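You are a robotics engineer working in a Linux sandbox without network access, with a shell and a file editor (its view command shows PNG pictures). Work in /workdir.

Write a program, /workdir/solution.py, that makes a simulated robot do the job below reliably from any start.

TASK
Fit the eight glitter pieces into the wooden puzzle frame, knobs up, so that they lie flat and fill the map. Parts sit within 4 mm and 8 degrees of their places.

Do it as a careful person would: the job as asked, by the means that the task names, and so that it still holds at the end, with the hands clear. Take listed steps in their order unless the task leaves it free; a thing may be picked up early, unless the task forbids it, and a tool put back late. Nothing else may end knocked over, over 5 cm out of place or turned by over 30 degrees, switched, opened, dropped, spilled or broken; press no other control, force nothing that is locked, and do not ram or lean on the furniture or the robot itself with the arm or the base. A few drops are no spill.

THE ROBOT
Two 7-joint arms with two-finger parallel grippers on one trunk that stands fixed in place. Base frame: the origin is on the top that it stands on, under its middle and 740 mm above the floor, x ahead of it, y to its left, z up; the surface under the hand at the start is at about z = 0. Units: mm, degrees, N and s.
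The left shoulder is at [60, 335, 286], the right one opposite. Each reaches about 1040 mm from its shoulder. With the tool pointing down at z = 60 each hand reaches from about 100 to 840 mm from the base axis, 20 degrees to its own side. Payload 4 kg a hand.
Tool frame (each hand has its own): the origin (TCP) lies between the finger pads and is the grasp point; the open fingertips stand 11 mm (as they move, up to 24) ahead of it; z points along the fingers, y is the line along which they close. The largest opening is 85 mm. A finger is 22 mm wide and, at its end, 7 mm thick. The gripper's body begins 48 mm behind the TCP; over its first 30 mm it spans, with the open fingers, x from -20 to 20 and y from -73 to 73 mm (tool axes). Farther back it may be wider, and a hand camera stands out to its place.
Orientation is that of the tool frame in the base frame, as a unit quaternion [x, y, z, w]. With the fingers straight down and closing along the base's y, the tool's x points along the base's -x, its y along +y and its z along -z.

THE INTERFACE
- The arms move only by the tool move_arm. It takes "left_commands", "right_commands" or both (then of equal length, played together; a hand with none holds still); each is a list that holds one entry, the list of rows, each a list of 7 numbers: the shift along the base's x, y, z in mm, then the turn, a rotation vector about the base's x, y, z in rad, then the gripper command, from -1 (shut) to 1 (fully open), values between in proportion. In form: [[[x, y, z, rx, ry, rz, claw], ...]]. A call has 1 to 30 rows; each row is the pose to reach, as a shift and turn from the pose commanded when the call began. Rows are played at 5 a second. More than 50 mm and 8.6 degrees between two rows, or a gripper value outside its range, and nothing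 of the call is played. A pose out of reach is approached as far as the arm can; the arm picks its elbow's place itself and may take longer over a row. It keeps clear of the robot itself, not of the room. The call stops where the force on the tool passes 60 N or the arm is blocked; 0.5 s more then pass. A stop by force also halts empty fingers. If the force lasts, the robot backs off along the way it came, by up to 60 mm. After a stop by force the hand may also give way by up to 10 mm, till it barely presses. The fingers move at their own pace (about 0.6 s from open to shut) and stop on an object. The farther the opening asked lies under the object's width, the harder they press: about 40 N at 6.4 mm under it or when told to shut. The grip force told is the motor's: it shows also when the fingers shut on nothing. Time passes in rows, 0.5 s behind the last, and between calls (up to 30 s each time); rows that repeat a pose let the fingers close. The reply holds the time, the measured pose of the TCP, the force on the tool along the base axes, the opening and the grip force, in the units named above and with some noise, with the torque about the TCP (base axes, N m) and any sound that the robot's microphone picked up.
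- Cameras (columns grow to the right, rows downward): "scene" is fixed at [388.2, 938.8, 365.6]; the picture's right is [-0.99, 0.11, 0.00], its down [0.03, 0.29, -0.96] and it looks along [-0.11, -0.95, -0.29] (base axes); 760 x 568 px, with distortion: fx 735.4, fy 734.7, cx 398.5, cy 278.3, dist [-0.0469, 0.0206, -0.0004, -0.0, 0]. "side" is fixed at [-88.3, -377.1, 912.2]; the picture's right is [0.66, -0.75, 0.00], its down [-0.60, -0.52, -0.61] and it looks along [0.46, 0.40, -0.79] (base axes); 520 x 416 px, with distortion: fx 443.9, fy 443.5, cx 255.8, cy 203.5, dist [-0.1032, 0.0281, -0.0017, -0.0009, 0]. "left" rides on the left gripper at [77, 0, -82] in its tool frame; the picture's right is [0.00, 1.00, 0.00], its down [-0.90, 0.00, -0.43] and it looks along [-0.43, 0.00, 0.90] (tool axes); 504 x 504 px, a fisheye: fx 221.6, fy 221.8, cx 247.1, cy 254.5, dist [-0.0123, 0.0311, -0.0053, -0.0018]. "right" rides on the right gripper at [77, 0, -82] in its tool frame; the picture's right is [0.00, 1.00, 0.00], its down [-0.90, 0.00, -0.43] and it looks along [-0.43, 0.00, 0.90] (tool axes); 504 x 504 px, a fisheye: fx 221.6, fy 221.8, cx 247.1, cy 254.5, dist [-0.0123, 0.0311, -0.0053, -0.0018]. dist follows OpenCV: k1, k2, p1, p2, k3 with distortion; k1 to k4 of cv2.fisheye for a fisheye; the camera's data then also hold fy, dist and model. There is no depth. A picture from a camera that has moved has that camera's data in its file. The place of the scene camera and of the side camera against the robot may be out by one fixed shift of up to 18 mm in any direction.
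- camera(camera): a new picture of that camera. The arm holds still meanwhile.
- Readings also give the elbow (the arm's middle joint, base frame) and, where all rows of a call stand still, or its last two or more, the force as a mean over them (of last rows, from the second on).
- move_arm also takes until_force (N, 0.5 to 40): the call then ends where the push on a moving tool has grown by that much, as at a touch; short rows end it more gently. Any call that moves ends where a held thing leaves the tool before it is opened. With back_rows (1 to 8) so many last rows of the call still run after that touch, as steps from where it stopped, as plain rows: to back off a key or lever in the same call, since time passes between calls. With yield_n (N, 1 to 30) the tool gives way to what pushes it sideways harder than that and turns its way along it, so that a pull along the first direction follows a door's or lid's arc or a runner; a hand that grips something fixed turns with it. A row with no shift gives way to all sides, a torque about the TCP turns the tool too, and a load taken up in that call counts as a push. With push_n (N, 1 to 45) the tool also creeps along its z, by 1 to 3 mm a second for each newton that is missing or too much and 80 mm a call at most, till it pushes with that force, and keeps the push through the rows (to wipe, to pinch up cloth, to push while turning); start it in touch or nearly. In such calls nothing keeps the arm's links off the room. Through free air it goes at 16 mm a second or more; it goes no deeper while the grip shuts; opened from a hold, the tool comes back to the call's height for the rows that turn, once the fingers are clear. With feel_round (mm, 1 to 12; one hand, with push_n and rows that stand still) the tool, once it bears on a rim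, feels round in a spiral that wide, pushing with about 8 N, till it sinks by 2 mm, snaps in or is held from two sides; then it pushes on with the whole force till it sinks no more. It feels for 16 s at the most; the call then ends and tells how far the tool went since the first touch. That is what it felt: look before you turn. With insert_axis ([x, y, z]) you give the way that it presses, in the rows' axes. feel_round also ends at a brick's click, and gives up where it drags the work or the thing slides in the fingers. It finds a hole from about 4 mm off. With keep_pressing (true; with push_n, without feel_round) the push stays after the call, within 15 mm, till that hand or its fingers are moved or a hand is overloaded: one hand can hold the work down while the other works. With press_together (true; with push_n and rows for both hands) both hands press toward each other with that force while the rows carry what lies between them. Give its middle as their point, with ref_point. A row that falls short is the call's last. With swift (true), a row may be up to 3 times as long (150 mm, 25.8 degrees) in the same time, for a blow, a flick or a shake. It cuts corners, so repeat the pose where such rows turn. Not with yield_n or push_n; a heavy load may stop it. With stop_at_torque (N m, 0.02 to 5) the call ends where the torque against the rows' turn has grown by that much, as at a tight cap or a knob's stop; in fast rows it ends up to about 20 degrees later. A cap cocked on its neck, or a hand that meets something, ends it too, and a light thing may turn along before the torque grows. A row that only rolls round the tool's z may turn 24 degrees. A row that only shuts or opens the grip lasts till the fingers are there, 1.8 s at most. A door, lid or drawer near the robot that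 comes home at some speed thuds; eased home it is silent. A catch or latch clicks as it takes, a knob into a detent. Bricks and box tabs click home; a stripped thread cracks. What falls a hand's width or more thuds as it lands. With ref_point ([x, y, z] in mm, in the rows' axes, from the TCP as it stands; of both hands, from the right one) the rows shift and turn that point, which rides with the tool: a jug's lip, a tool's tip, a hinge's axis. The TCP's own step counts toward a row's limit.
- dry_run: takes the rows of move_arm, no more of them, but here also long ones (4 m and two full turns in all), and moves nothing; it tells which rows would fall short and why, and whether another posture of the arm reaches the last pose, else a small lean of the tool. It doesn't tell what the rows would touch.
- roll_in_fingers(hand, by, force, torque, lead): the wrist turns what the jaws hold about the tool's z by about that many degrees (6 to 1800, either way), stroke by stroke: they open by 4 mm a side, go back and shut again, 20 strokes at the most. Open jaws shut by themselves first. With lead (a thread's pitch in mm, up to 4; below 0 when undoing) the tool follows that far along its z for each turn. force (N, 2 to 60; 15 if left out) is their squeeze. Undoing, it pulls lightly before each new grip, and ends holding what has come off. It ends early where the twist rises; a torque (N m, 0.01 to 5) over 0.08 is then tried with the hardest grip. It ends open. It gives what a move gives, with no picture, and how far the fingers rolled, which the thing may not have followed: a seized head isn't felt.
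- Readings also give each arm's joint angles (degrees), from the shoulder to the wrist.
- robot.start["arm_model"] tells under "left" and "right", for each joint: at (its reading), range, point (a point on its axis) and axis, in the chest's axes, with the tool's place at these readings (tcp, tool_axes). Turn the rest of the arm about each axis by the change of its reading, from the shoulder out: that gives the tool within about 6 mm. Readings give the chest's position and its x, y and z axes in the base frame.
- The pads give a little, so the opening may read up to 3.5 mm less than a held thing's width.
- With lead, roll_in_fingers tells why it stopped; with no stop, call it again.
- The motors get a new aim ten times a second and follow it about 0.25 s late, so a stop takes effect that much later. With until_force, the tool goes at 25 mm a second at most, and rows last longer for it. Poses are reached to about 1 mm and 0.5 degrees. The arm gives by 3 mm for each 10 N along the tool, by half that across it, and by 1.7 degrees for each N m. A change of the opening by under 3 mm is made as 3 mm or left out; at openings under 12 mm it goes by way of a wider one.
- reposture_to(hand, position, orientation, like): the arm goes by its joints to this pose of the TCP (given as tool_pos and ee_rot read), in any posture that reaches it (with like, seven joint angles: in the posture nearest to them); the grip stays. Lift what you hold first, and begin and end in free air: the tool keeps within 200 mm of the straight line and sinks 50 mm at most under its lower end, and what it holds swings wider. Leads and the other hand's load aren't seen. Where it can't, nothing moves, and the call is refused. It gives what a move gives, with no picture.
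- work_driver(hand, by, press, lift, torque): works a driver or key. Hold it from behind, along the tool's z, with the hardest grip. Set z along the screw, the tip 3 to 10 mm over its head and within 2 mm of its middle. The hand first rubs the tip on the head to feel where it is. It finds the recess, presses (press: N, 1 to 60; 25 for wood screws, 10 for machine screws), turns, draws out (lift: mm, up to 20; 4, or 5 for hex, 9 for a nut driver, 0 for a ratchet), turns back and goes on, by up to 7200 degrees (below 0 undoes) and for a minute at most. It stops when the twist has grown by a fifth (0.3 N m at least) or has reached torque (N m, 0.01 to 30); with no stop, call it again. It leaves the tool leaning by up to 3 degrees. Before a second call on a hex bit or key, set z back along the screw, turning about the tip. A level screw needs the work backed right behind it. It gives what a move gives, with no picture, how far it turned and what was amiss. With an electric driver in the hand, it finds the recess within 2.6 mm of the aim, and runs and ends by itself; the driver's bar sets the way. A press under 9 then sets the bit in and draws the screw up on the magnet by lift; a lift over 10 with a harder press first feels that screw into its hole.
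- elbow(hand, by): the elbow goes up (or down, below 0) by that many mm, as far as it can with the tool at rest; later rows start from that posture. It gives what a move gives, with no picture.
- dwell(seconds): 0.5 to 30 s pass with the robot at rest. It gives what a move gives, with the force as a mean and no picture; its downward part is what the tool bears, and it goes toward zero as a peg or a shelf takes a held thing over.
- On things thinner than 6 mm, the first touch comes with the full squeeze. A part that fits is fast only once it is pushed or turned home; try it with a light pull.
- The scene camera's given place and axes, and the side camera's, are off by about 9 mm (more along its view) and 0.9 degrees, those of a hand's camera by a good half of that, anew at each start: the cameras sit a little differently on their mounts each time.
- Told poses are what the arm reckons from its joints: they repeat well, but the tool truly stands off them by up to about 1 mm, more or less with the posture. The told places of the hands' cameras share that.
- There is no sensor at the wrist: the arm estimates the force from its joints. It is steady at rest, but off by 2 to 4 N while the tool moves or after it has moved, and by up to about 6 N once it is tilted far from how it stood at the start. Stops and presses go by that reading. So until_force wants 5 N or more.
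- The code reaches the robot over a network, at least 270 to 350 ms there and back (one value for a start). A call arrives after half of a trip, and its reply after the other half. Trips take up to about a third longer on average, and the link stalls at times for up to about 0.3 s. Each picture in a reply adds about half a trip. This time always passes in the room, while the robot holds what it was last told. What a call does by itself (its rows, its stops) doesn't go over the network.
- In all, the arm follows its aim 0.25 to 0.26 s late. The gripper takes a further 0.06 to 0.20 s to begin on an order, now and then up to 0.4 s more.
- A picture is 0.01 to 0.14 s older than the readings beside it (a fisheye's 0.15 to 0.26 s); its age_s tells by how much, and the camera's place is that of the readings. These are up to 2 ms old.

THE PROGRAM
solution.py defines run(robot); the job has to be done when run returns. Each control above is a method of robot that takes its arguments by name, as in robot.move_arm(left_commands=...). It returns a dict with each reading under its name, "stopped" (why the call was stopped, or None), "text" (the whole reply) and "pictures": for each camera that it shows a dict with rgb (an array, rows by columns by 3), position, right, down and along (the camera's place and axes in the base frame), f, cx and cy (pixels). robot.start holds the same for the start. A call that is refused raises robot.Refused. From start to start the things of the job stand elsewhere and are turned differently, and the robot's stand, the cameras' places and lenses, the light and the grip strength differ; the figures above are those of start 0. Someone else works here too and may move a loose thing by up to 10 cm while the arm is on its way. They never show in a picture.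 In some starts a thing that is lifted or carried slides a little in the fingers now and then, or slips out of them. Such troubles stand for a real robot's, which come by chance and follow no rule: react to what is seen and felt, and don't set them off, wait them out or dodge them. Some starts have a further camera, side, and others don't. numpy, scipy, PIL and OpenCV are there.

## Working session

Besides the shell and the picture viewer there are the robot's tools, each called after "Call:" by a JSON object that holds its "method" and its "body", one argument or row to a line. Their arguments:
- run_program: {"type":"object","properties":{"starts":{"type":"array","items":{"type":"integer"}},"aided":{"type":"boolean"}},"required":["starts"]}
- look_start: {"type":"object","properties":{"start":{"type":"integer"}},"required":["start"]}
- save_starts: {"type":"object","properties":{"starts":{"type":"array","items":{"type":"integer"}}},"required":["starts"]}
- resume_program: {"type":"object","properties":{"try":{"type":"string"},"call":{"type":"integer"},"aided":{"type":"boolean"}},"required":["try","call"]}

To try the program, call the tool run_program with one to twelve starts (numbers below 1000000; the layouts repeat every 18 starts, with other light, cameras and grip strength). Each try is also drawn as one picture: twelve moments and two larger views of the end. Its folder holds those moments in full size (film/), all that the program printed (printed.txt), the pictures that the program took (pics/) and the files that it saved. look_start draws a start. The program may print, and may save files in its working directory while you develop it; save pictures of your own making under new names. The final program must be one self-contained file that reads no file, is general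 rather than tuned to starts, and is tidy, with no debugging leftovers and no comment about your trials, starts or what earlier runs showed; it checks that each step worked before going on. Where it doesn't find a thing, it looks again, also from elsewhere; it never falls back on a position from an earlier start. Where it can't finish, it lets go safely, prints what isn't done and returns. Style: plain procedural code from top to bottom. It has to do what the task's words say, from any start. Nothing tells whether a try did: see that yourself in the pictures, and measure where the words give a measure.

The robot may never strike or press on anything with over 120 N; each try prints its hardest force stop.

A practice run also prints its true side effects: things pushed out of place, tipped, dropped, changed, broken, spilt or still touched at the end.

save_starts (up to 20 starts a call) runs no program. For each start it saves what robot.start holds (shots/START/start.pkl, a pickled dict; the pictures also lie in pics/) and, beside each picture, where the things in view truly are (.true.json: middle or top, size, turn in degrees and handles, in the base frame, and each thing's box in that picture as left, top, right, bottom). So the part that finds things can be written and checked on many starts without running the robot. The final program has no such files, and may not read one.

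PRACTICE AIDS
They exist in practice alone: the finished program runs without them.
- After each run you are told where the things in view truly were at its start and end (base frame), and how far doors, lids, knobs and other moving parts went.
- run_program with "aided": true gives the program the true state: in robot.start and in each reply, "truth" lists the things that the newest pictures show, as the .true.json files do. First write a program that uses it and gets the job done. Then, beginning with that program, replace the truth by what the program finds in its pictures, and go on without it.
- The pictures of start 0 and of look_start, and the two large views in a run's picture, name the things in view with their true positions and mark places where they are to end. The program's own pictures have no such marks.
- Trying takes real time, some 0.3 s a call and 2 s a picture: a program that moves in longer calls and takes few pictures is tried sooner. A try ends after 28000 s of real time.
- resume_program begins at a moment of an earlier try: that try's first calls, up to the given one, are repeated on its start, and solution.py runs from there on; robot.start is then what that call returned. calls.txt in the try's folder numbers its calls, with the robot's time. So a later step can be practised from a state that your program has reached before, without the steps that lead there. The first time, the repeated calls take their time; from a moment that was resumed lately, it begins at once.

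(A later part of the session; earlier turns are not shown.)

```bash
cd /workdir/w; wc -l src/*; cat src/0_head.py src/2_geom.py src/3_vision.py
```

```text
   14 src/0_head.py
   55 src/1_model.py
   93 src/2_geom.py
  245 src/3_vision.py
  202 src/4_motion.py
  397 src/5_task.py
   42 src/9_dev.py
 1048 total
"""Fit the eight knobbed pieces of a map puzzle into their wooden frame.

The hand cameras are calibrated on the frame, and the outlines of frame and pieces are fitted to the edges in their
pictures. Each piece is taken by its knob, lined up over its place, lowered in and checked. Units: mm, degrees, N.
A pose is a 4x4 matrix. A piece's origin is the foot of its knob, the frame's is the middle of its top.
"""
import itertools
from types import SimpleNamespace

import cv2
import numpy as np
from scipy.optimize import minimize
from scipy.spatial.transform import Rotation

HOME = {name: np.array(knob) for name, (knob, _) in PIECES.items()}
OUTLINE = {name: np.array(outline) for name, (_, outline) in PIECES.items()}
FRAME_HALF = np.array([141.4, 101.5])
FRAME_TOP = 29.0
DEPTH = 6.4
THICK = 8.5
KNOB_HIGH = 16.5
KNOB_RADIUS = 6.55
LYING_TOP = 16.5

SIDE = {"left": 1, "right": -1}
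DOWN = np.diag([-1.0, 1.0, -1.0, 1.0])

S = SimpleNamespace()


# ---------------------------------------------------------------- geometry

def shift(x=0.0, y=0.0, z=0.0):
    pose = np.eye(4)
    pose[:3, 3] = x, y, z
    return pose


def turn(x=0.0, y=0.0, z=0.0):
    pose = np.eye(4)
    pose[:3, :3] = cv2.Rodrigues(np.radians([x, y, z]))[0]
    return pose


def twist(v):
    return shift(*v[:3]) @ turn(*v[3:6])


def untwist(pose):
    return np.r_[pose[:3, 3], Rotation.from_matrix(pose[:3, :3]).as_rotvec(degrees=True)]


def between(a, b):
    """Pose b in the axes of pose a."""
    return np.linalg.inv(a) @ b


def apply(pose, points):
    return np.asarray(points) @ pose[:3, :3].T + pose[:3, 3]


def at_height(xy, z):
    return np.concatenate([xy, np.full(xy.shape[:-1] + (1,), z)], axis=-1)


def heading(pose):
    return np.degrees(np.arctan2(pose[1, 0], pose[0, 0]))


def tilt(pose):
    return np.degrees(np.arccos(min(1.0, abs(pose[2, 2]))))


def spin(xy, angle):
    return xy @ turn(z=angle)[:2, :2].T


def length(v):
    return np.linalg.norm(v, axis=-1)


def along_outline(corners, step, trim):
    """Points along the sides of an outline, and their outward normals."""
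    points, normals = [], []
    for a, b in zip(corners, np.roll(corners, -1, axis=0)):
        size = length(b - a)
        way = (b - a) / size
        count = max(1, round((size - 2 * trim) / step))
        for s in trim + (np.arange(count) + 0.5) * (size - 2 * trim) / count:
            points.append(a + s * way)
            normals.append((way[1], -way[0]))
    return np.array(points), np.array(normals)


def outside_by(corners, points):
    """Distance of each point from an outline, below zero inside it."""
    contour = corners.astype(np.float32)
    return -np.array([cv2.pointPolygonTest(contour, (float(x), float(y)), True) for x, y in points])


RING = np.array([(np.cos(a), np.sin(a)) for a in np.linspace(0, 2 * np.pi, 24, endpoint=False)])
FRAME_CORNERS = FRAME_HALF * [(-1, -1), (1, -1), (1, 1), (-1, 1)]
BORDER = along_outline(FRAME_CORNERS, 4.0, 8.0)
SHORE = along_outline(RECESS, 2.0, 0.8)
RIM = {name: along_outline(corners, 1.5, 0.8) for name, corners in OUTLINE.items()}


# ---------------------------------------------------------------- pictures

def make_view(hand, picture, tool, opening):
    u, _, v = np.linalg.svd(np.column_stack([picture["right"], picture["down"], picture["along"]]))
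    told = shift(*picture["position"])
    told[:3, :3] = u @ v
    rgb = cv2.GaussianBlur(picture["rgb"].astype(np.float32), (0, 0), 0.7)
    return SimpleNamespace(hand=hand, lens=picture, told=told, rgb=rgb, tool=tool, opening=opening)


def eye_of(view):
    return view.told @ S.mount[view.hand]


def project(view, points):
    """Pixels of points that are given in the camera's axes."""
    lens = view.lens
    radius = np.hypot(points[..., 0], points[..., 1]) + 1e-9
    angle = np.arctan2(radius, points[..., 2])
    scale = angle * np.polyval([*lens["dist"][::-1], 1.0], angle ** 2) / radius
    return points[..., :2] * scale[..., None] * [lens["f"], lens["fy"]] + [lens["cx"], lens["cy"]]


def pixels(view, pose, points):
    return project(view, apply(between(eye_of(view), pose), points))


def sample(image, uv, how=cv2.INTER_LINEAR, beyond=0):
    uv = uv.astype(np.float32)
    return cv2.remap(image, uv[..., 0], uv[..., 1], how, borderValue=beyond)


def paint(mask, uv):
    cv2.fillConvexPoly(mask, cv2.convexHull(np.round(uv).astype(np.int32)), 1)


def hidden_mask(view, pieces=None):
    """The pixels that show nothing, the gripper, or one of the given pieces (name: pose)."""
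    mask = np.ones(view.rgb.shape[:2], np.uint8)
    cv2.circle(mask, (mask.shape[1] // 2, mask.shape[0] // 2), min(mask.shape) // 2 - 6, 0, -1)
    half, tip = view.opening / 2, np.interp(view.opening, [0, 30, 60, 85], [24.5, 23.5, 19.0, 11.5])
    parts = [[(x, y, z) for x in (-38, 38) for y in (-40, 40) for z in (-62, -90)]]
    for side in (-1, 1):
        parts.append([(x, side * (half + y), tip - z) for x in (-11.5, 11.5) for y, z in ((0, 0), (8, 0), (0, 40), (12, 40))])
        parts.append([(x, side * y, z) for x in (-20, 20)
                      for y, z in ((half, tip - 38), (half + 30, tip - 38), (half + 40, -50), (62, -75), (5, -65))])
    for part in parts:
        paint(mask, pixels(view, view.tool, np.array(part)))
    for name, pose in (pieces or {}).items():
        top, foot = (pixels(view, pose, at_height(OUTLINE[name], z)) for z in (0.0, -THICK))
        cv2.fillPoly(mask, [np.round(top).astype(np.int32)], 1)
        for i in range(len(top)):
            paint(mask, np.array([top[i - 1], top[i], foot[i - 1], foot[i]]))
        paint(mask, pixels(view, pose, np.vstack([at_height(RING * KNOB_RADIUS, z) for z in (0.0, KNOB_HIGH)])))
    return cv2.dilate(mask, cv2.getStructuringElement(cv2.MORPH_ELLIPSE, (7, 7)))


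def contrast(change):
    """Strength of a change of colour; a change of hue counts more than one of brightness."""
    grey = change.mean(axis=-1, keepdims=True)
    return np.sqrt(grey[..., 0] ** 2 + 4 * ((change - grey) ** 2).sum(axis=-1))


# ---------------------------------------------------------------- fitting outlines to edges

def sight_at(points, eye, z):
    """Where the lines of sight to these points cross the level z."""
    return points[:, :2] + (eye[:2] - points[:, :2]) * ((z - points[:, 2]) / (eye[2] - points[:, 2]))[:, None]


def wall_width(xy, normals, eye, height):
    """Width in radians under which an upright wall shows; below zero if it faces away."""
    return ((eye[:2] - xy) * normals).sum(axis=1) * height / (length(eye[:2] - xy) ** 2 + eye[2] ** 2)


def edge_rows(xy, z, normals, brighter, weight, keep):
    """Rows of: point, normal, the sign of the change of brightness outward (0: any change), weight."""
    return np.column_stack([at_height(xy, z), normals, np.full(len(xy), brighter), np.full(len(xy), weight)])[keep]


def frame_edges(eye):
    xy, normals = SHORE
    wall = wall_width(xy, -normals, eye, DEPTH)
    floor_shows = outside_by(RECESS, sight_at(at_height(xy, -DEPTH), eye, 0.0)) < -0.3
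    return np.vstack([edge_rows(xy, 0.0, normals, -1, 1.0, wall < -0.001),
                      edge_rows(xy, -DEPTH, normals, -1, 1.0, (wall > 0.008) & floor_shows),
                      edge_rows(BORDER[0], 0.0, BORDER[1], 1, 1.0, wall_width(*BORDER, eye, DEPTH) < -0.001)])


def piece_edges(name, eye):
    xy, normals = RIM[name]
    wall = wall_width(xy, normals, eye, THICK)
    foot_shows = outside_by(OUTLINE[name], sight_at(at_height(xy, -THICK), eye, 0.0)) > 0.5
    rows = np.vstack([edge_rows(xy, 0.0, normals, 0, 1.0, wall < 0.002),
                      edge_rows(xy, 0.0, normals, 0, 0.5, wall > 0.012),
                      edge_rows(xy, -THICK, normals, 0, 0.2, (wall > 0.016) & foot_shows)])
    for z in np.linspace(0, KNOB_HIGH, 6):
        rows = rows[length(sight_at(rows[:, :3], eye, z)) > KNOB_RADIUS + 2]
    cap = RING * KNOB_RADIUS
    return np.vstack([rows, edge_rows(cap, KNOB_HIGH, RING, 0, 0.7, wall_width(cap, RING, eye, 1.0) < 0)])


def measure_edges(view, mask, name, pose, reach):
    """Search the picture across each visible edge of a piece (the frame, if name is None) for where it really is.

    Gives the misses in pixels, their weights, and their slopes for a twist of the thing and of the camera.
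    """
    seen = between(eye_of(view), pose)
    eye = np.linalg.inv(seen)[:3, 3]
    rows = frame_edges(eye) if name is None else piece_edges(name, eye)
    uv = project(view, apply(seen, rows[:, :3]))
    free = sample(mask, uv[None], cv2.INTER_NEAREST, 1)[0] == 0
    if free.sum() < 3:
        return None
    rows, uv = rows[free], uv[free]
    points = apply(seen, rows[:, :3])
    tangent = project(view, points + 0.1 * np.column_stack([-rows[:, 4], rows[:, 3]]) @ seen[:3, :2].T) - uv
    tangent /= length(tangent)[:, None]
    normal = np.column_stack([-tangent[:, 1], tangent[:, 0]])

    steps = np.arange(-reach, reach + 0.01, 0.25)
    grid = uv[:, None] + steps[:, None] * normal[:, None]
    profile = sum(sample(view.rgb, grid + k * tangent[:, None], cv2.INTER_CUBIC) for k in (-0.7, 0, 0.7)) / 3
    change = np.gradient(profile, 0.25, axis=1)
    strength = np.where(rows[:, 5:6] == 0, contrast(change), change.mean(axis=2) * rows[:, 5:6])
    best = (strength * (1 - 0.4 * (steps / reach) ** 2)).argmax(axis=1)
    index = np.arange(len(rows))
    for _ in range(3):
        best = np.clip(best, 1, len(steps) - 2)
        before, peak, after = (strength[index, best + k] for k in (-1, 0, 1))
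        place = steps[best] + 0.25 * np.clip(0.5 * (before - after) / (before - 2 * peak + after - 1e-6), -1, 1)
        best = best + (after > peak) - (before > peak)
    found = (peak >= before) & (peak >= after) & (peak > 3)

    slope = np.column_stack([((project(view, points + 0.01 * e) - uv) * normal).sum(axis=1) / 0.01 for e in np.eye(3)])
    own = slope @ seen[:3, :3]
    return SimpleNamespace(miss=np.where(found, place, 99.0), weight=rows[:, 6], clarity=np.clip(peak / 10, 0, 1),
                           thing=np.column_stack([own, np.radians(np.cross(rows[:, :3], own))]),
                           camera=-np.column_stack([slope, np.radians(np.cross(points, slope))]), rows=rows)


def fit(views, name, pose, slack, reaches=(6, 4, 3, 3, 2, 2, 2), others=None, calibrate=False):
    """Refine the pose of a piece (the frame, if name is None) on the edges in the views.

    slack is how far off the given pose may be, along and about its own axes. others are pieces that may hide it.
    With calibrate, the camera's seat on the hand is refined too. Gives the pose and the share of edges that match.
    """
    masks = [hidden_mask(view, others) for view in views]
    first, hand = pose, views[0].hand
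    firmness = np.r_[slack, [0.1], [5, 5, 5, 0.7, 0.7, 0.7] if calibrate else [1e-6] * 6] ** -2.0
    swell, share = 0.0, 0.0
    for reach in reaches:
        found = [m for m in (measure_edges(v, mask, name, pose, reach) for v, mask in zip(views, masks)) if m]
        if sum(len(m.miss) for m in found) < 25:
            return first, 0.0
        miss = np.concatenate([m.miss for m in found]) - swell
        weight = np.concatenate([m.weight for m in found])
        clarity = np.concatenate([m.clarity for m in found])
        slopes = np.vstack([np.column_stack([m.thing, np.ones(len(m.miss)), m.camera]) for m in found])
        off = np.r_[untwist(between(first, pose)), swell, untwist(S.mount[hand]) * calibrate]
        step = np.zeros(13)
        for _ in range(4):
            trust = 3 * weight * clarity / (1 + ((miss - slopes @ step) / (0.4 * reach)) ** 2) ** 2
            step = np.linalg.solve(slopes.T @ (slopes * trust[:, None]) + np.diag(firmness),
                                   slopes.T @ (trust * miss) - firmness * off)
        pose, swell = pose @ twist(step), swell + step[6]
        if calibrate:
            S.mount[hand] = S.mount[hand] @ twist(step[7:])
        share = np.average((np.abs(miss - slopes @ step) < 0.8) * np.minimum(1.5 * clarity, 1), weights=weight)
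    return pose, share


# ---------------------------------------------------------------- finding things

def from_above(view, centre, half, cell, z):
    """The picture laid flat on the level z (rows along y), and which of its cells are in view."""
    x, y = np.meshgrid(*(np.arange(-h, h + 0.01, cell) + c for c, h in zip(centre, half)))
    uv = pixels(view, np.eye(4), at_height(np.stack([x, y], axis=-1), z))
    return sample(view.rgb, uv), sample(hidden_mask(view), uv, cv2.INTER_NEAREST, 1) == 0


def search_frame(view):
    """Find the frame anywhere in a view by its brown rim. Gives its pose and the share of edges that match."""
    cell, centre, half = 4.0, np.array([320.0, 0.0]), np.array([480.0, 620.0])
    flat, in_view = from_above(view, centre, half, cell, FRAME_TOP)
    red, green, blue = np.log(flat + 8).transpose(2, 0, 1)
    brown = np.clip(np.minimum(red - green - 0.2, green - blue) / 0.15, 0, 1)
    brown = np.where(in_view, brown - 0.5, 0).astype(np.float32)
    guesses = []
    for angle in range(0, 360, 4):
        pattern = np.zeros((97, 97), np.float32)
        for corners, value in ((FRAME_CORNERS + 14 * np.sign(FRAME_CORNERS), -1), (FRAME_CORNERS, 1), (RECESS, -1)):
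            cv2.fillPoly(pattern, [np.round(16 * (spin(corners, angle) / cell + 48)).astype(np.int32)], value, shift=4)
        pattern[pattern > 0] *= (pattern < 0).sum() / (pattern > 0).sum()
        _, score, _, corner = cv2.minMaxLoc(cv2.matchTemplate(brown, pattern, cv2.TM_CCORR))
        guesses.append((score, angle, *(centre - half + (np.array(corner) + 48) * cell)))
    best = max(guesses)
    flipped = max(g for g in guesses if abs((g[1] - best[1]) % 360 - 180) < 30)
    return max((fit([view], None, shift(x, y, FRAME_TOP) @ turn(z=angle), [10, 10, 5, 2, 2, 4], (9, 7, 5, 4, 3, 2, 2))
                for _, angle, x, y in (best, flipped)), key=lambda result: result[1])


def knobs_in(view, centre=(330.0, 0.0), half=(390.0, 720.0), z=LYING_TOP, count=20):
    """The places of the small spots that are yellower than all round them, the clearest first."""
    cell = 2.0
    flat, in_view = from_above(view, centre, half, cell, z + 0.8 * KNOB_HIGH)
    green, blue = flat[..., 1], flat[..., 2]
    yellow = cv2.GaussianBlur(np.where(in_view, (green - blue) / (green + blue + 40), 0).astype(np.float32), (0, 0), 1.3)
    around = np.sort([np.roll(yellow, np.round(way * 7.5).astype(int), axis=(0, 1)) for way in RING[::2]], axis=0)
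    lead = (yellow - around[-3]) * in_view
    peaks = (lead == cv2.dilate(lead, np.ones((15, 15), np.uint8))) & (lead > 0.025)
    cells = sorted(zip(*np.nonzero(peaks)), key=lambda peak: -lead[peak])[:count]
    return [np.array(centre) - half + cell * np.array([column, row]) for row, column in cells]


def search_piece(view, spot, names, z=LYING_TOP):
    """Which piece lies round a knob's spot. Gives its name, its pose and the share of edges that match."""
    half, bins = 92, 12
    flat, in_view = from_above(view, spot[:2], (half, half), 1.0, z)
    flat = cv2.GaussianBlur(flat, (0, 0), 1.0)
    dy, dx = np.gradient(flat, axis=(0, 1))
    maps = []
    for angle in np.arange(bins) * np.pi / bins:
        across, along = (contrast(np.cos(a) * dx + np.sin(a) * dy) for a in (angle, angle + np.pi / 2))
        edge = np.where(in_view, np.maximum(across - along, 0) / (across + 4), 0.15).astype(np.float32)
        maps.append(cv2.GaussianBlur(cv2.dilate(edge, np.ones((3, 3), np.uint8)), (0, 0), 0.8))
    maps = np.array(maps).ravel()
    size, angles = 2 * half + 1, np.arange(0, 360, 3)
    offsets = np.array(list(itertools.product(range(-12, 13, 2), repeat=2)))
    guesses = []
    for name in names:
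        xy, normals = (part[::2] @ [1, 1j] * np.exp(1j * np.radians(angles))[:, None] for part in RIM[name])
        kind = np.round(np.angle(normals) / np.pi * bins).astype(int) % bins
        cells = (kind * size + np.round(xy.imag).astype(int) + half) * size + np.round(xy.real).astype(int) + half
        score = maps[cells[:, None] + (offsets @ [1, size])[:, None]].mean(axis=2)
        a, o = np.unravel_index(score.argmax(), score.shape)
        guesses.append((score[a, o], name, shift(*(spot[:2] + offsets[o]), z) @ turn(z=angles[a])))
    guesses.sort(key=lambda guess: -guess[0])
    results = []
    for score, name, pose in guesses[:3]:
        pose, share = fit([view], name, pose, [5, 5, 6, 6, 6, 4], (4, 4, 3, 3, 2, 2, 2))
        results.append((share + score, name, pose, share, score))
    return max(results, key=lambda result: result[0])[1:]
```

```bash
cd /workdir/w; cat src/4_motion.py src/9_dev.py; cat build.sh lib.py tr.py
```

```text
# ---------------------------------------------------------------- the arms

UPPER_ARM, FOREARM, WRIST_TO_TCP = 420.8, 314.5, 310.0
TIP = 24.3
HAND_BALLS = np.array([(77, 0, -82, 26), (60, 25, -175, 28), (60, -25, -175, 28), (-48, 0, -110, 26),
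                       (0, 30, -45, 28), (0, -30, -45, 28), (0, 0, -80, 46), (0, 0, -140, 46), (0, 0, -200, 48),
                       (0, 0, -255, 48), (0, 0, -310, 55)], float)
FINGER_BALLS = np.array([(x, y, z, 6) for x in (-6, 6) for y in (-19, 19) for z in (17, 5, -7)], float)
ROBOT_RODS = [((60, 330, 0), (60, 332, 300), 50), ((60, -330, 0), (60, -332, 300), 50), ((0, 0, 0), (0, 0, 30), 55),
              ((-110, 0, 97), (62, 0, 97), 32), ((0, 0, 100), (-210, 0, 700), 22)]
PARKED = np.array([0.0, -8.0, 0.0, 68.0, 0.0, 105.0, 0.0])
CARRY_TOP = 72.0


class Setback(Exception):
    """A step that did not work out; the job goes on with a fresh look."""


def tool_of(hand):
    pose = shift(*S.reading[hand + "_tool_pos"])
    pose[:3, :3] = Rotation.from_quat(S.reading[hand + "_ee_rot"]).as_matrix()
    return pose


def joints_of(hand):
    return np.array(S.reading[hand + "_joint angles"], float)


def shoulder_of(hand):
    return np.array([60.0, 330.0 * SIDE[hand], 286.0])


def forward(hand, q):
    """The tool's pose and the elbow's place at these joint angles, to about a centimetre."""
    side = SIDE[hand]
    elbow = shift(*shoulder_of(hand)) @ turn(z=-side * q[0]) @ turn(y=q[1]) @ turn(z=side * q[2]) @ shift(z=UPPER_ARM)
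    wrist = elbow @ turn(y=q[3]) @ turn(z=side * q[4]) @ shift(z=FOREARM)
    return wrist @ turn(y=q[5]) @ turn(z=side * q[6] + 180) @ shift(z=WRIST_TO_TCP), elbow[:3, 3]


def inverse(hand, tool, swivel):
    """Joint angles for a tool pose, with the elbow up and swung inward by swivel; None if out of reach."""
    side = SIDE[hand]
    wrist = apply(tool, [0, 0, -WRIST_TO_TCP]) - shoulder_of(hand)
    cosine = (wrist @ wrist - UPPER_ARM ** 2 - FOREARM ** 2) / (2 * UPPER_ARM * FOREARM)
    if abs(cosine) > 1:
        return None
    bend = np.degrees(np.arccos(cosine))
    x, y, z = apply(turn(z=side * swivel) @ shift(z=UPPER_ARM) @ turn(y=bend), [0, 0, FOREARM])
    if abs(y) >= length(wrist[:2]):
        return None
    out = np.sqrt(wrist[:2] @ wrist[:2] - y ** 2)
    lift = np.degrees(np.arctan2(out, wrist[2]) - np.arctan2(x, z))
    swing = np.degrees(np.arctan2(wrist[1], wrist[0]) - np.arctan2(y, out))
    rest = between(turn(z=swing) @ turn(y=lift) @ turn(z=side * swivel) @ turn(y=bend), tool @ turn(z=180))
    roll, pitch, last = np.degrees([np.arctan2(rest[1, 2], rest[0, 2]), np.arccos(np.clip(rest[2, 2], -1, 1)),
                                    np.arctan2(rest[2, 1], -rest[2, 0])])
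    return np.array([-side * swing, lift, swivel, bend, side * roll, pitch, side * last])


def room_round(points, radii):
    """The least free room between these balls and the robot's own stands or the edges of the known space."""
    room = [points[:, 1] - S.right_limit, S.front_limit - points[:, 0]]
    for a, b, radius in ROBOT_RODS:
        way = np.subtract(b, a)
        part = np.clip((points - a) @ way / (way @ way), 0, 1)
        room.append(length(points - a - part[:, None] * way) - radius)
    return (np.array(room) - radii).min()


def hand_room(tool):
    return room_round(apply(tool, HAND_BALLS[:, :3]), HAND_BALLS[:, 3])


def posture(hand, tool):
    """How awkward a tool pose is for an arm (infinite if it won't do), and the joint angles to take."""
    best = (np.inf, None)
    room = hand_room(tool)
    for swivel in (0, 20, 40) if room > 4 else ():
        q = inverse(hand, tool, swivel)
        if q is None or not (22 < q[3] < 141 and 13 < q[5] < 110 and abs(q[4]) < 100 and abs(q[6]) < 166):
            continue
        if swivel and room_round(forward(hand, q)[1][None], 70) < 0:
            continue
        cost = swivel / 25 + sum(max(0, x) for x in ((30 - room) / 8, (q[3] - 135) / 6, (45 - q[3]) / 10,
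                                                     (22 - q[5]) / 5, (abs(q[6]) - 145) / 10))
        if cost < best[0]:
            best = (cost, q)
    return best


def keep(reading):
    S.reading = reading
    return reading["stopped"]


def move(hand, goal, step=40.0, **options):
    """Move the tool straight to a pose. Gives the reason if it stopped short."""
    now = tool_of(hand)
    way = goal[:3, 3] - now[:3, 3]
    angle = Rotation.from_matrix(goal[:3, :3] @ now[:3, :3].T).as_rotvec()
    count = int(min(30, max(length(way) / step, np.degrees(length(angle)) / 5) + 1))
    rows = [[*(way * k / count).tolist(), *(angle * k / count).tolist(), S.claw[hand]] for k in range(1, count + 1)]
    return keep(S.robot.move_arm(**{hand + "_commands": [rows]}, **options))


def must_move(hand, goal, **options):
    stopped = move(hand, goal, **options)
    if stopped:
        raise Setback("the %s arm stopped: %s" % (hand, stopped))


def settle(hand, goal, within=0.15, tries=6):
    """Correct the tool's pose until it reads as asked, sideways and in its turn."""
    for _ in range(tries):
        off = untwist(between(goal, tool_of(hand)))
        if length(off[:2]) < within and abs(off[2]) < 0.5 and abs(off[5]) < within and length(off[3:5]) < 0.5:
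            return
        must_move(hand, goal)


def set_opening(hand, width):
    S.claw[hand] = float(np.clip(width / 42.5 - 1, -1, 1))
    keep(S.robot.move_arm(**{hand + "_commands": [[[0.0] * 6 + [S.claw[hand]]] * 2]}))


def way_is_free(hand, postures):
    """Whether hand, elbow and load stay clear while the joints go straight from one posture to the next."""
    for a, b in zip(postures, postures[1:]):
        path = [forward(hand, a + (b - a) * s) for s in np.linspace(0, 1, 25)]
        rooms = []
        for tool, elbow in path:
            room = min(hand_room(tool), room_round(elbow[None], 60))
            if S.held:
                room = min(room, room_round(apply(tool @ S.held.pose, at_height(OUTLINE[S.held.name], 0.0)), 5))
            rooms.append(room)
        heights = [tool[2, 3] for tool, _ in path]
        if min(rooms) < min(rooms[0], rooms[-1], 20) - 3 or min(heights) < min(heights[0], heights[-1], 125) - 8:
            return False
    return True


def swing_to(hand, tool, q):
    try:
        stopped = keep(S.robot.reposture_to(hand=hand, position=tool[:3, 3].tolist(), like=q.tolist(),
                                            orientation=Rotation.from_matrix(tool[:3, :3]).as_quat().tolist()))
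    except S.robot.Refused as refusal:
        raise Setback("the %s arm can't get there: %s" % (hand, refusal))
    if stopped:
        raise Setback("the %s arm stopped: %s" % (hand, stopped))


def rise(hand, z=100.0):
    tool = tool_of(hand)
    if tool[2, 3] < z - 8:
        must_move(hand, shift(z=z - tool[2, 3]) @ tool, step=10)


def travel(hand, tool, q=None):
    """Take a hand through free air to a pose, the other one out of its way."""
    other = "left" if hand == "right" else "right"
    if q is not PARKED:
        park(other)
    q = posture(hand, tool)[1] if q is None else q
    if q is None:
        raise Setback("a pose is out of the %s arm's reach" % hand)
    if not S.held:
        rise(hand)
    now = joints_of(hand)
    hub = inverse(hand, shift(400, 130 * SIDE[hand], 125) @ DOWN, 0)
    leave, arrive = np.r_[hub[:6], now[6]], np.r_[hub[:6], q[6]]
    routes = ([], [arrive], [leave], [leave, arrive])
    for via in next((route for route in routes if way_is_free(hand, [now, *route, q])), routes[-1]):
        swing_to(hand, forward(hand, via)[0], via)
    swing_to(hand, tool, q)


def park(hand):
    if length(tool_of(hand)[:3, 3] - forward(hand, PARKED)[0][:3, 3]) > 30:
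        travel(hand, forward(hand, PARKED)[0], PARKED)


def look(hand):
    picture = S.robot.camera(camera=hand)["pictures"][hand]
    return make_view(hand, picture, tool_of(hand), S.reading[hand + "_width"])


def look_from_above(hand, xy, z, wrist=None, lean=(0, 0)):
    """A picture of a place from about the height z, with the last joint near the angle wrist."""
    wrist = joints_of(hand)[6] if wrist is None else wrist
    options = []
    for angle, x, y in itertools.product(range(0, 360, 15), (0, 60, 120), (-70, 0, 70)):
        tool = shift(xy[0] + x, xy[1] + y, z) @ turn(z=angle) @ shift(x=45) @ turn(*lean) @ DOWN
        cost, q = posture(hand, tool)
        if q is not None:
            options.append((cost + np.hypot(x, y) / 30 + abs(q[6] - wrist) / 20, tool, q))
    if not options:
        raise Setback("the %s hand can't get above a place" % hand)
    travel(hand, *min(options, key=lambda option: option[0])[1:])
    return look(hand)




# ---- development logging
import pickle as _pk, time as _tm, traceback as _tb, os as _os
np.set_printoptions(precision=2, suppress=True, linewidth=220)
_log = open("log.txt", "w"); _N = [0]; _V = []
def trace(*a):
    print("%4.0f" % S.reading["time"], *a, file=_log, flush=True)
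def _wrap(name, after):
    f = globals()[name]
    def g(*a, **k):
        r = f(*a, **k); after(r, *a, **k); return r
    globals()[name] = g
def _after_look(v, hand):
    import sys
    v.n = len(_V)
    _V.append(dict(hand=hand, pic=v.lens, tool=v.tool, opening=v.opening, by=sys._getframe(2).f_code.co_name + "/" + sys._getframe(3).f_code.co_name, frame=getattr(S, "frame", None), loose=dict(S.loose), inside=dict(S.inside),
                   held=S.held and (S.held.name, S.held.pose), mount=dict(S.mount), time=S.reading["time"], q=joints_of(hand)))
_wrap("look", _after_look)
def _after_fit(r, views, name, pose, *a, **k):
    import sys
    by = sys._getframe(2).f_code.co_name
    if by not in ("search_piece", "<genexpr>"):
        trace("   fit", by, name, [getattr(v, "n", -1) for v in views], "share %.2f" % r[1], untwist(between(pose, r[0])))
_wrap("fit", _after_fit)
def _after_move(r, hand, goal, *a, **k):
    import sys
    f = sys._getframe(2)
    if f.f_code.co_name == "must_move": f = f.f_back
    trace("      move", f.f_code.co_name, hand[0], untwist(between(goal, tool_of(hand))), np.array(S.reading[hand + "_contact_force"]), (r or "")[:90])
_wrap("move", _after_move)
_wrap("swing_to", lambda r, hand, tool, q: trace("      swing", hand[0], tool[:3, 3].round(), q.round(), joints_of(hand).round()))
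_run = run
def run(robot):
    t0 = _tm.time(); c0 = _tm.process_time()
    try:
        _run(robot)
    except BaseException:
        _tb.print_exc(file=_log); _log.flush(); raise
    finally:
        trace("END real %.0f cpu %.0f" % (_tm.time() - t0, _tm.process_time() - c0))
        _pk.dump(_V, open("views.pkl", "wb"))
cat /workdir/w/src/[0-9]_*.py > /workdir/solution.py; python3 -m py_compile /workdir/solution.py
import glob
def load(parts='0123'):
    g={}
    src=''.join(open(f).read() for f in sorted(glob.glob('/workdir/w/src/*.py')) if f.split('/')[-1][0] in parts)
    open('/tmp/_lib.py','w').write(src); exec(compile(src,'/tmp/_lib.py','exec'),g); return g
import pickle, json, glob
SZ={(54,68):0,(58,64):1,(60,59):2,(68,93):3,(70,62):4,(71,71):5,(72,75):6,(85,93):7}
def truth(i):
    th={}
    for f in glob.glob(f'/workdir/shots/{i}/pics/*.true.json'):
        for t in json.load(open(f))['things']:
            k=SZ.get((int(t['size'][0]),int(t['size'][1])),t['name'])
            th[k]=t
    return th
def start(i): return pickle.load(open(f'/workdir/shots/{i}/start.pkl','rb'))
```

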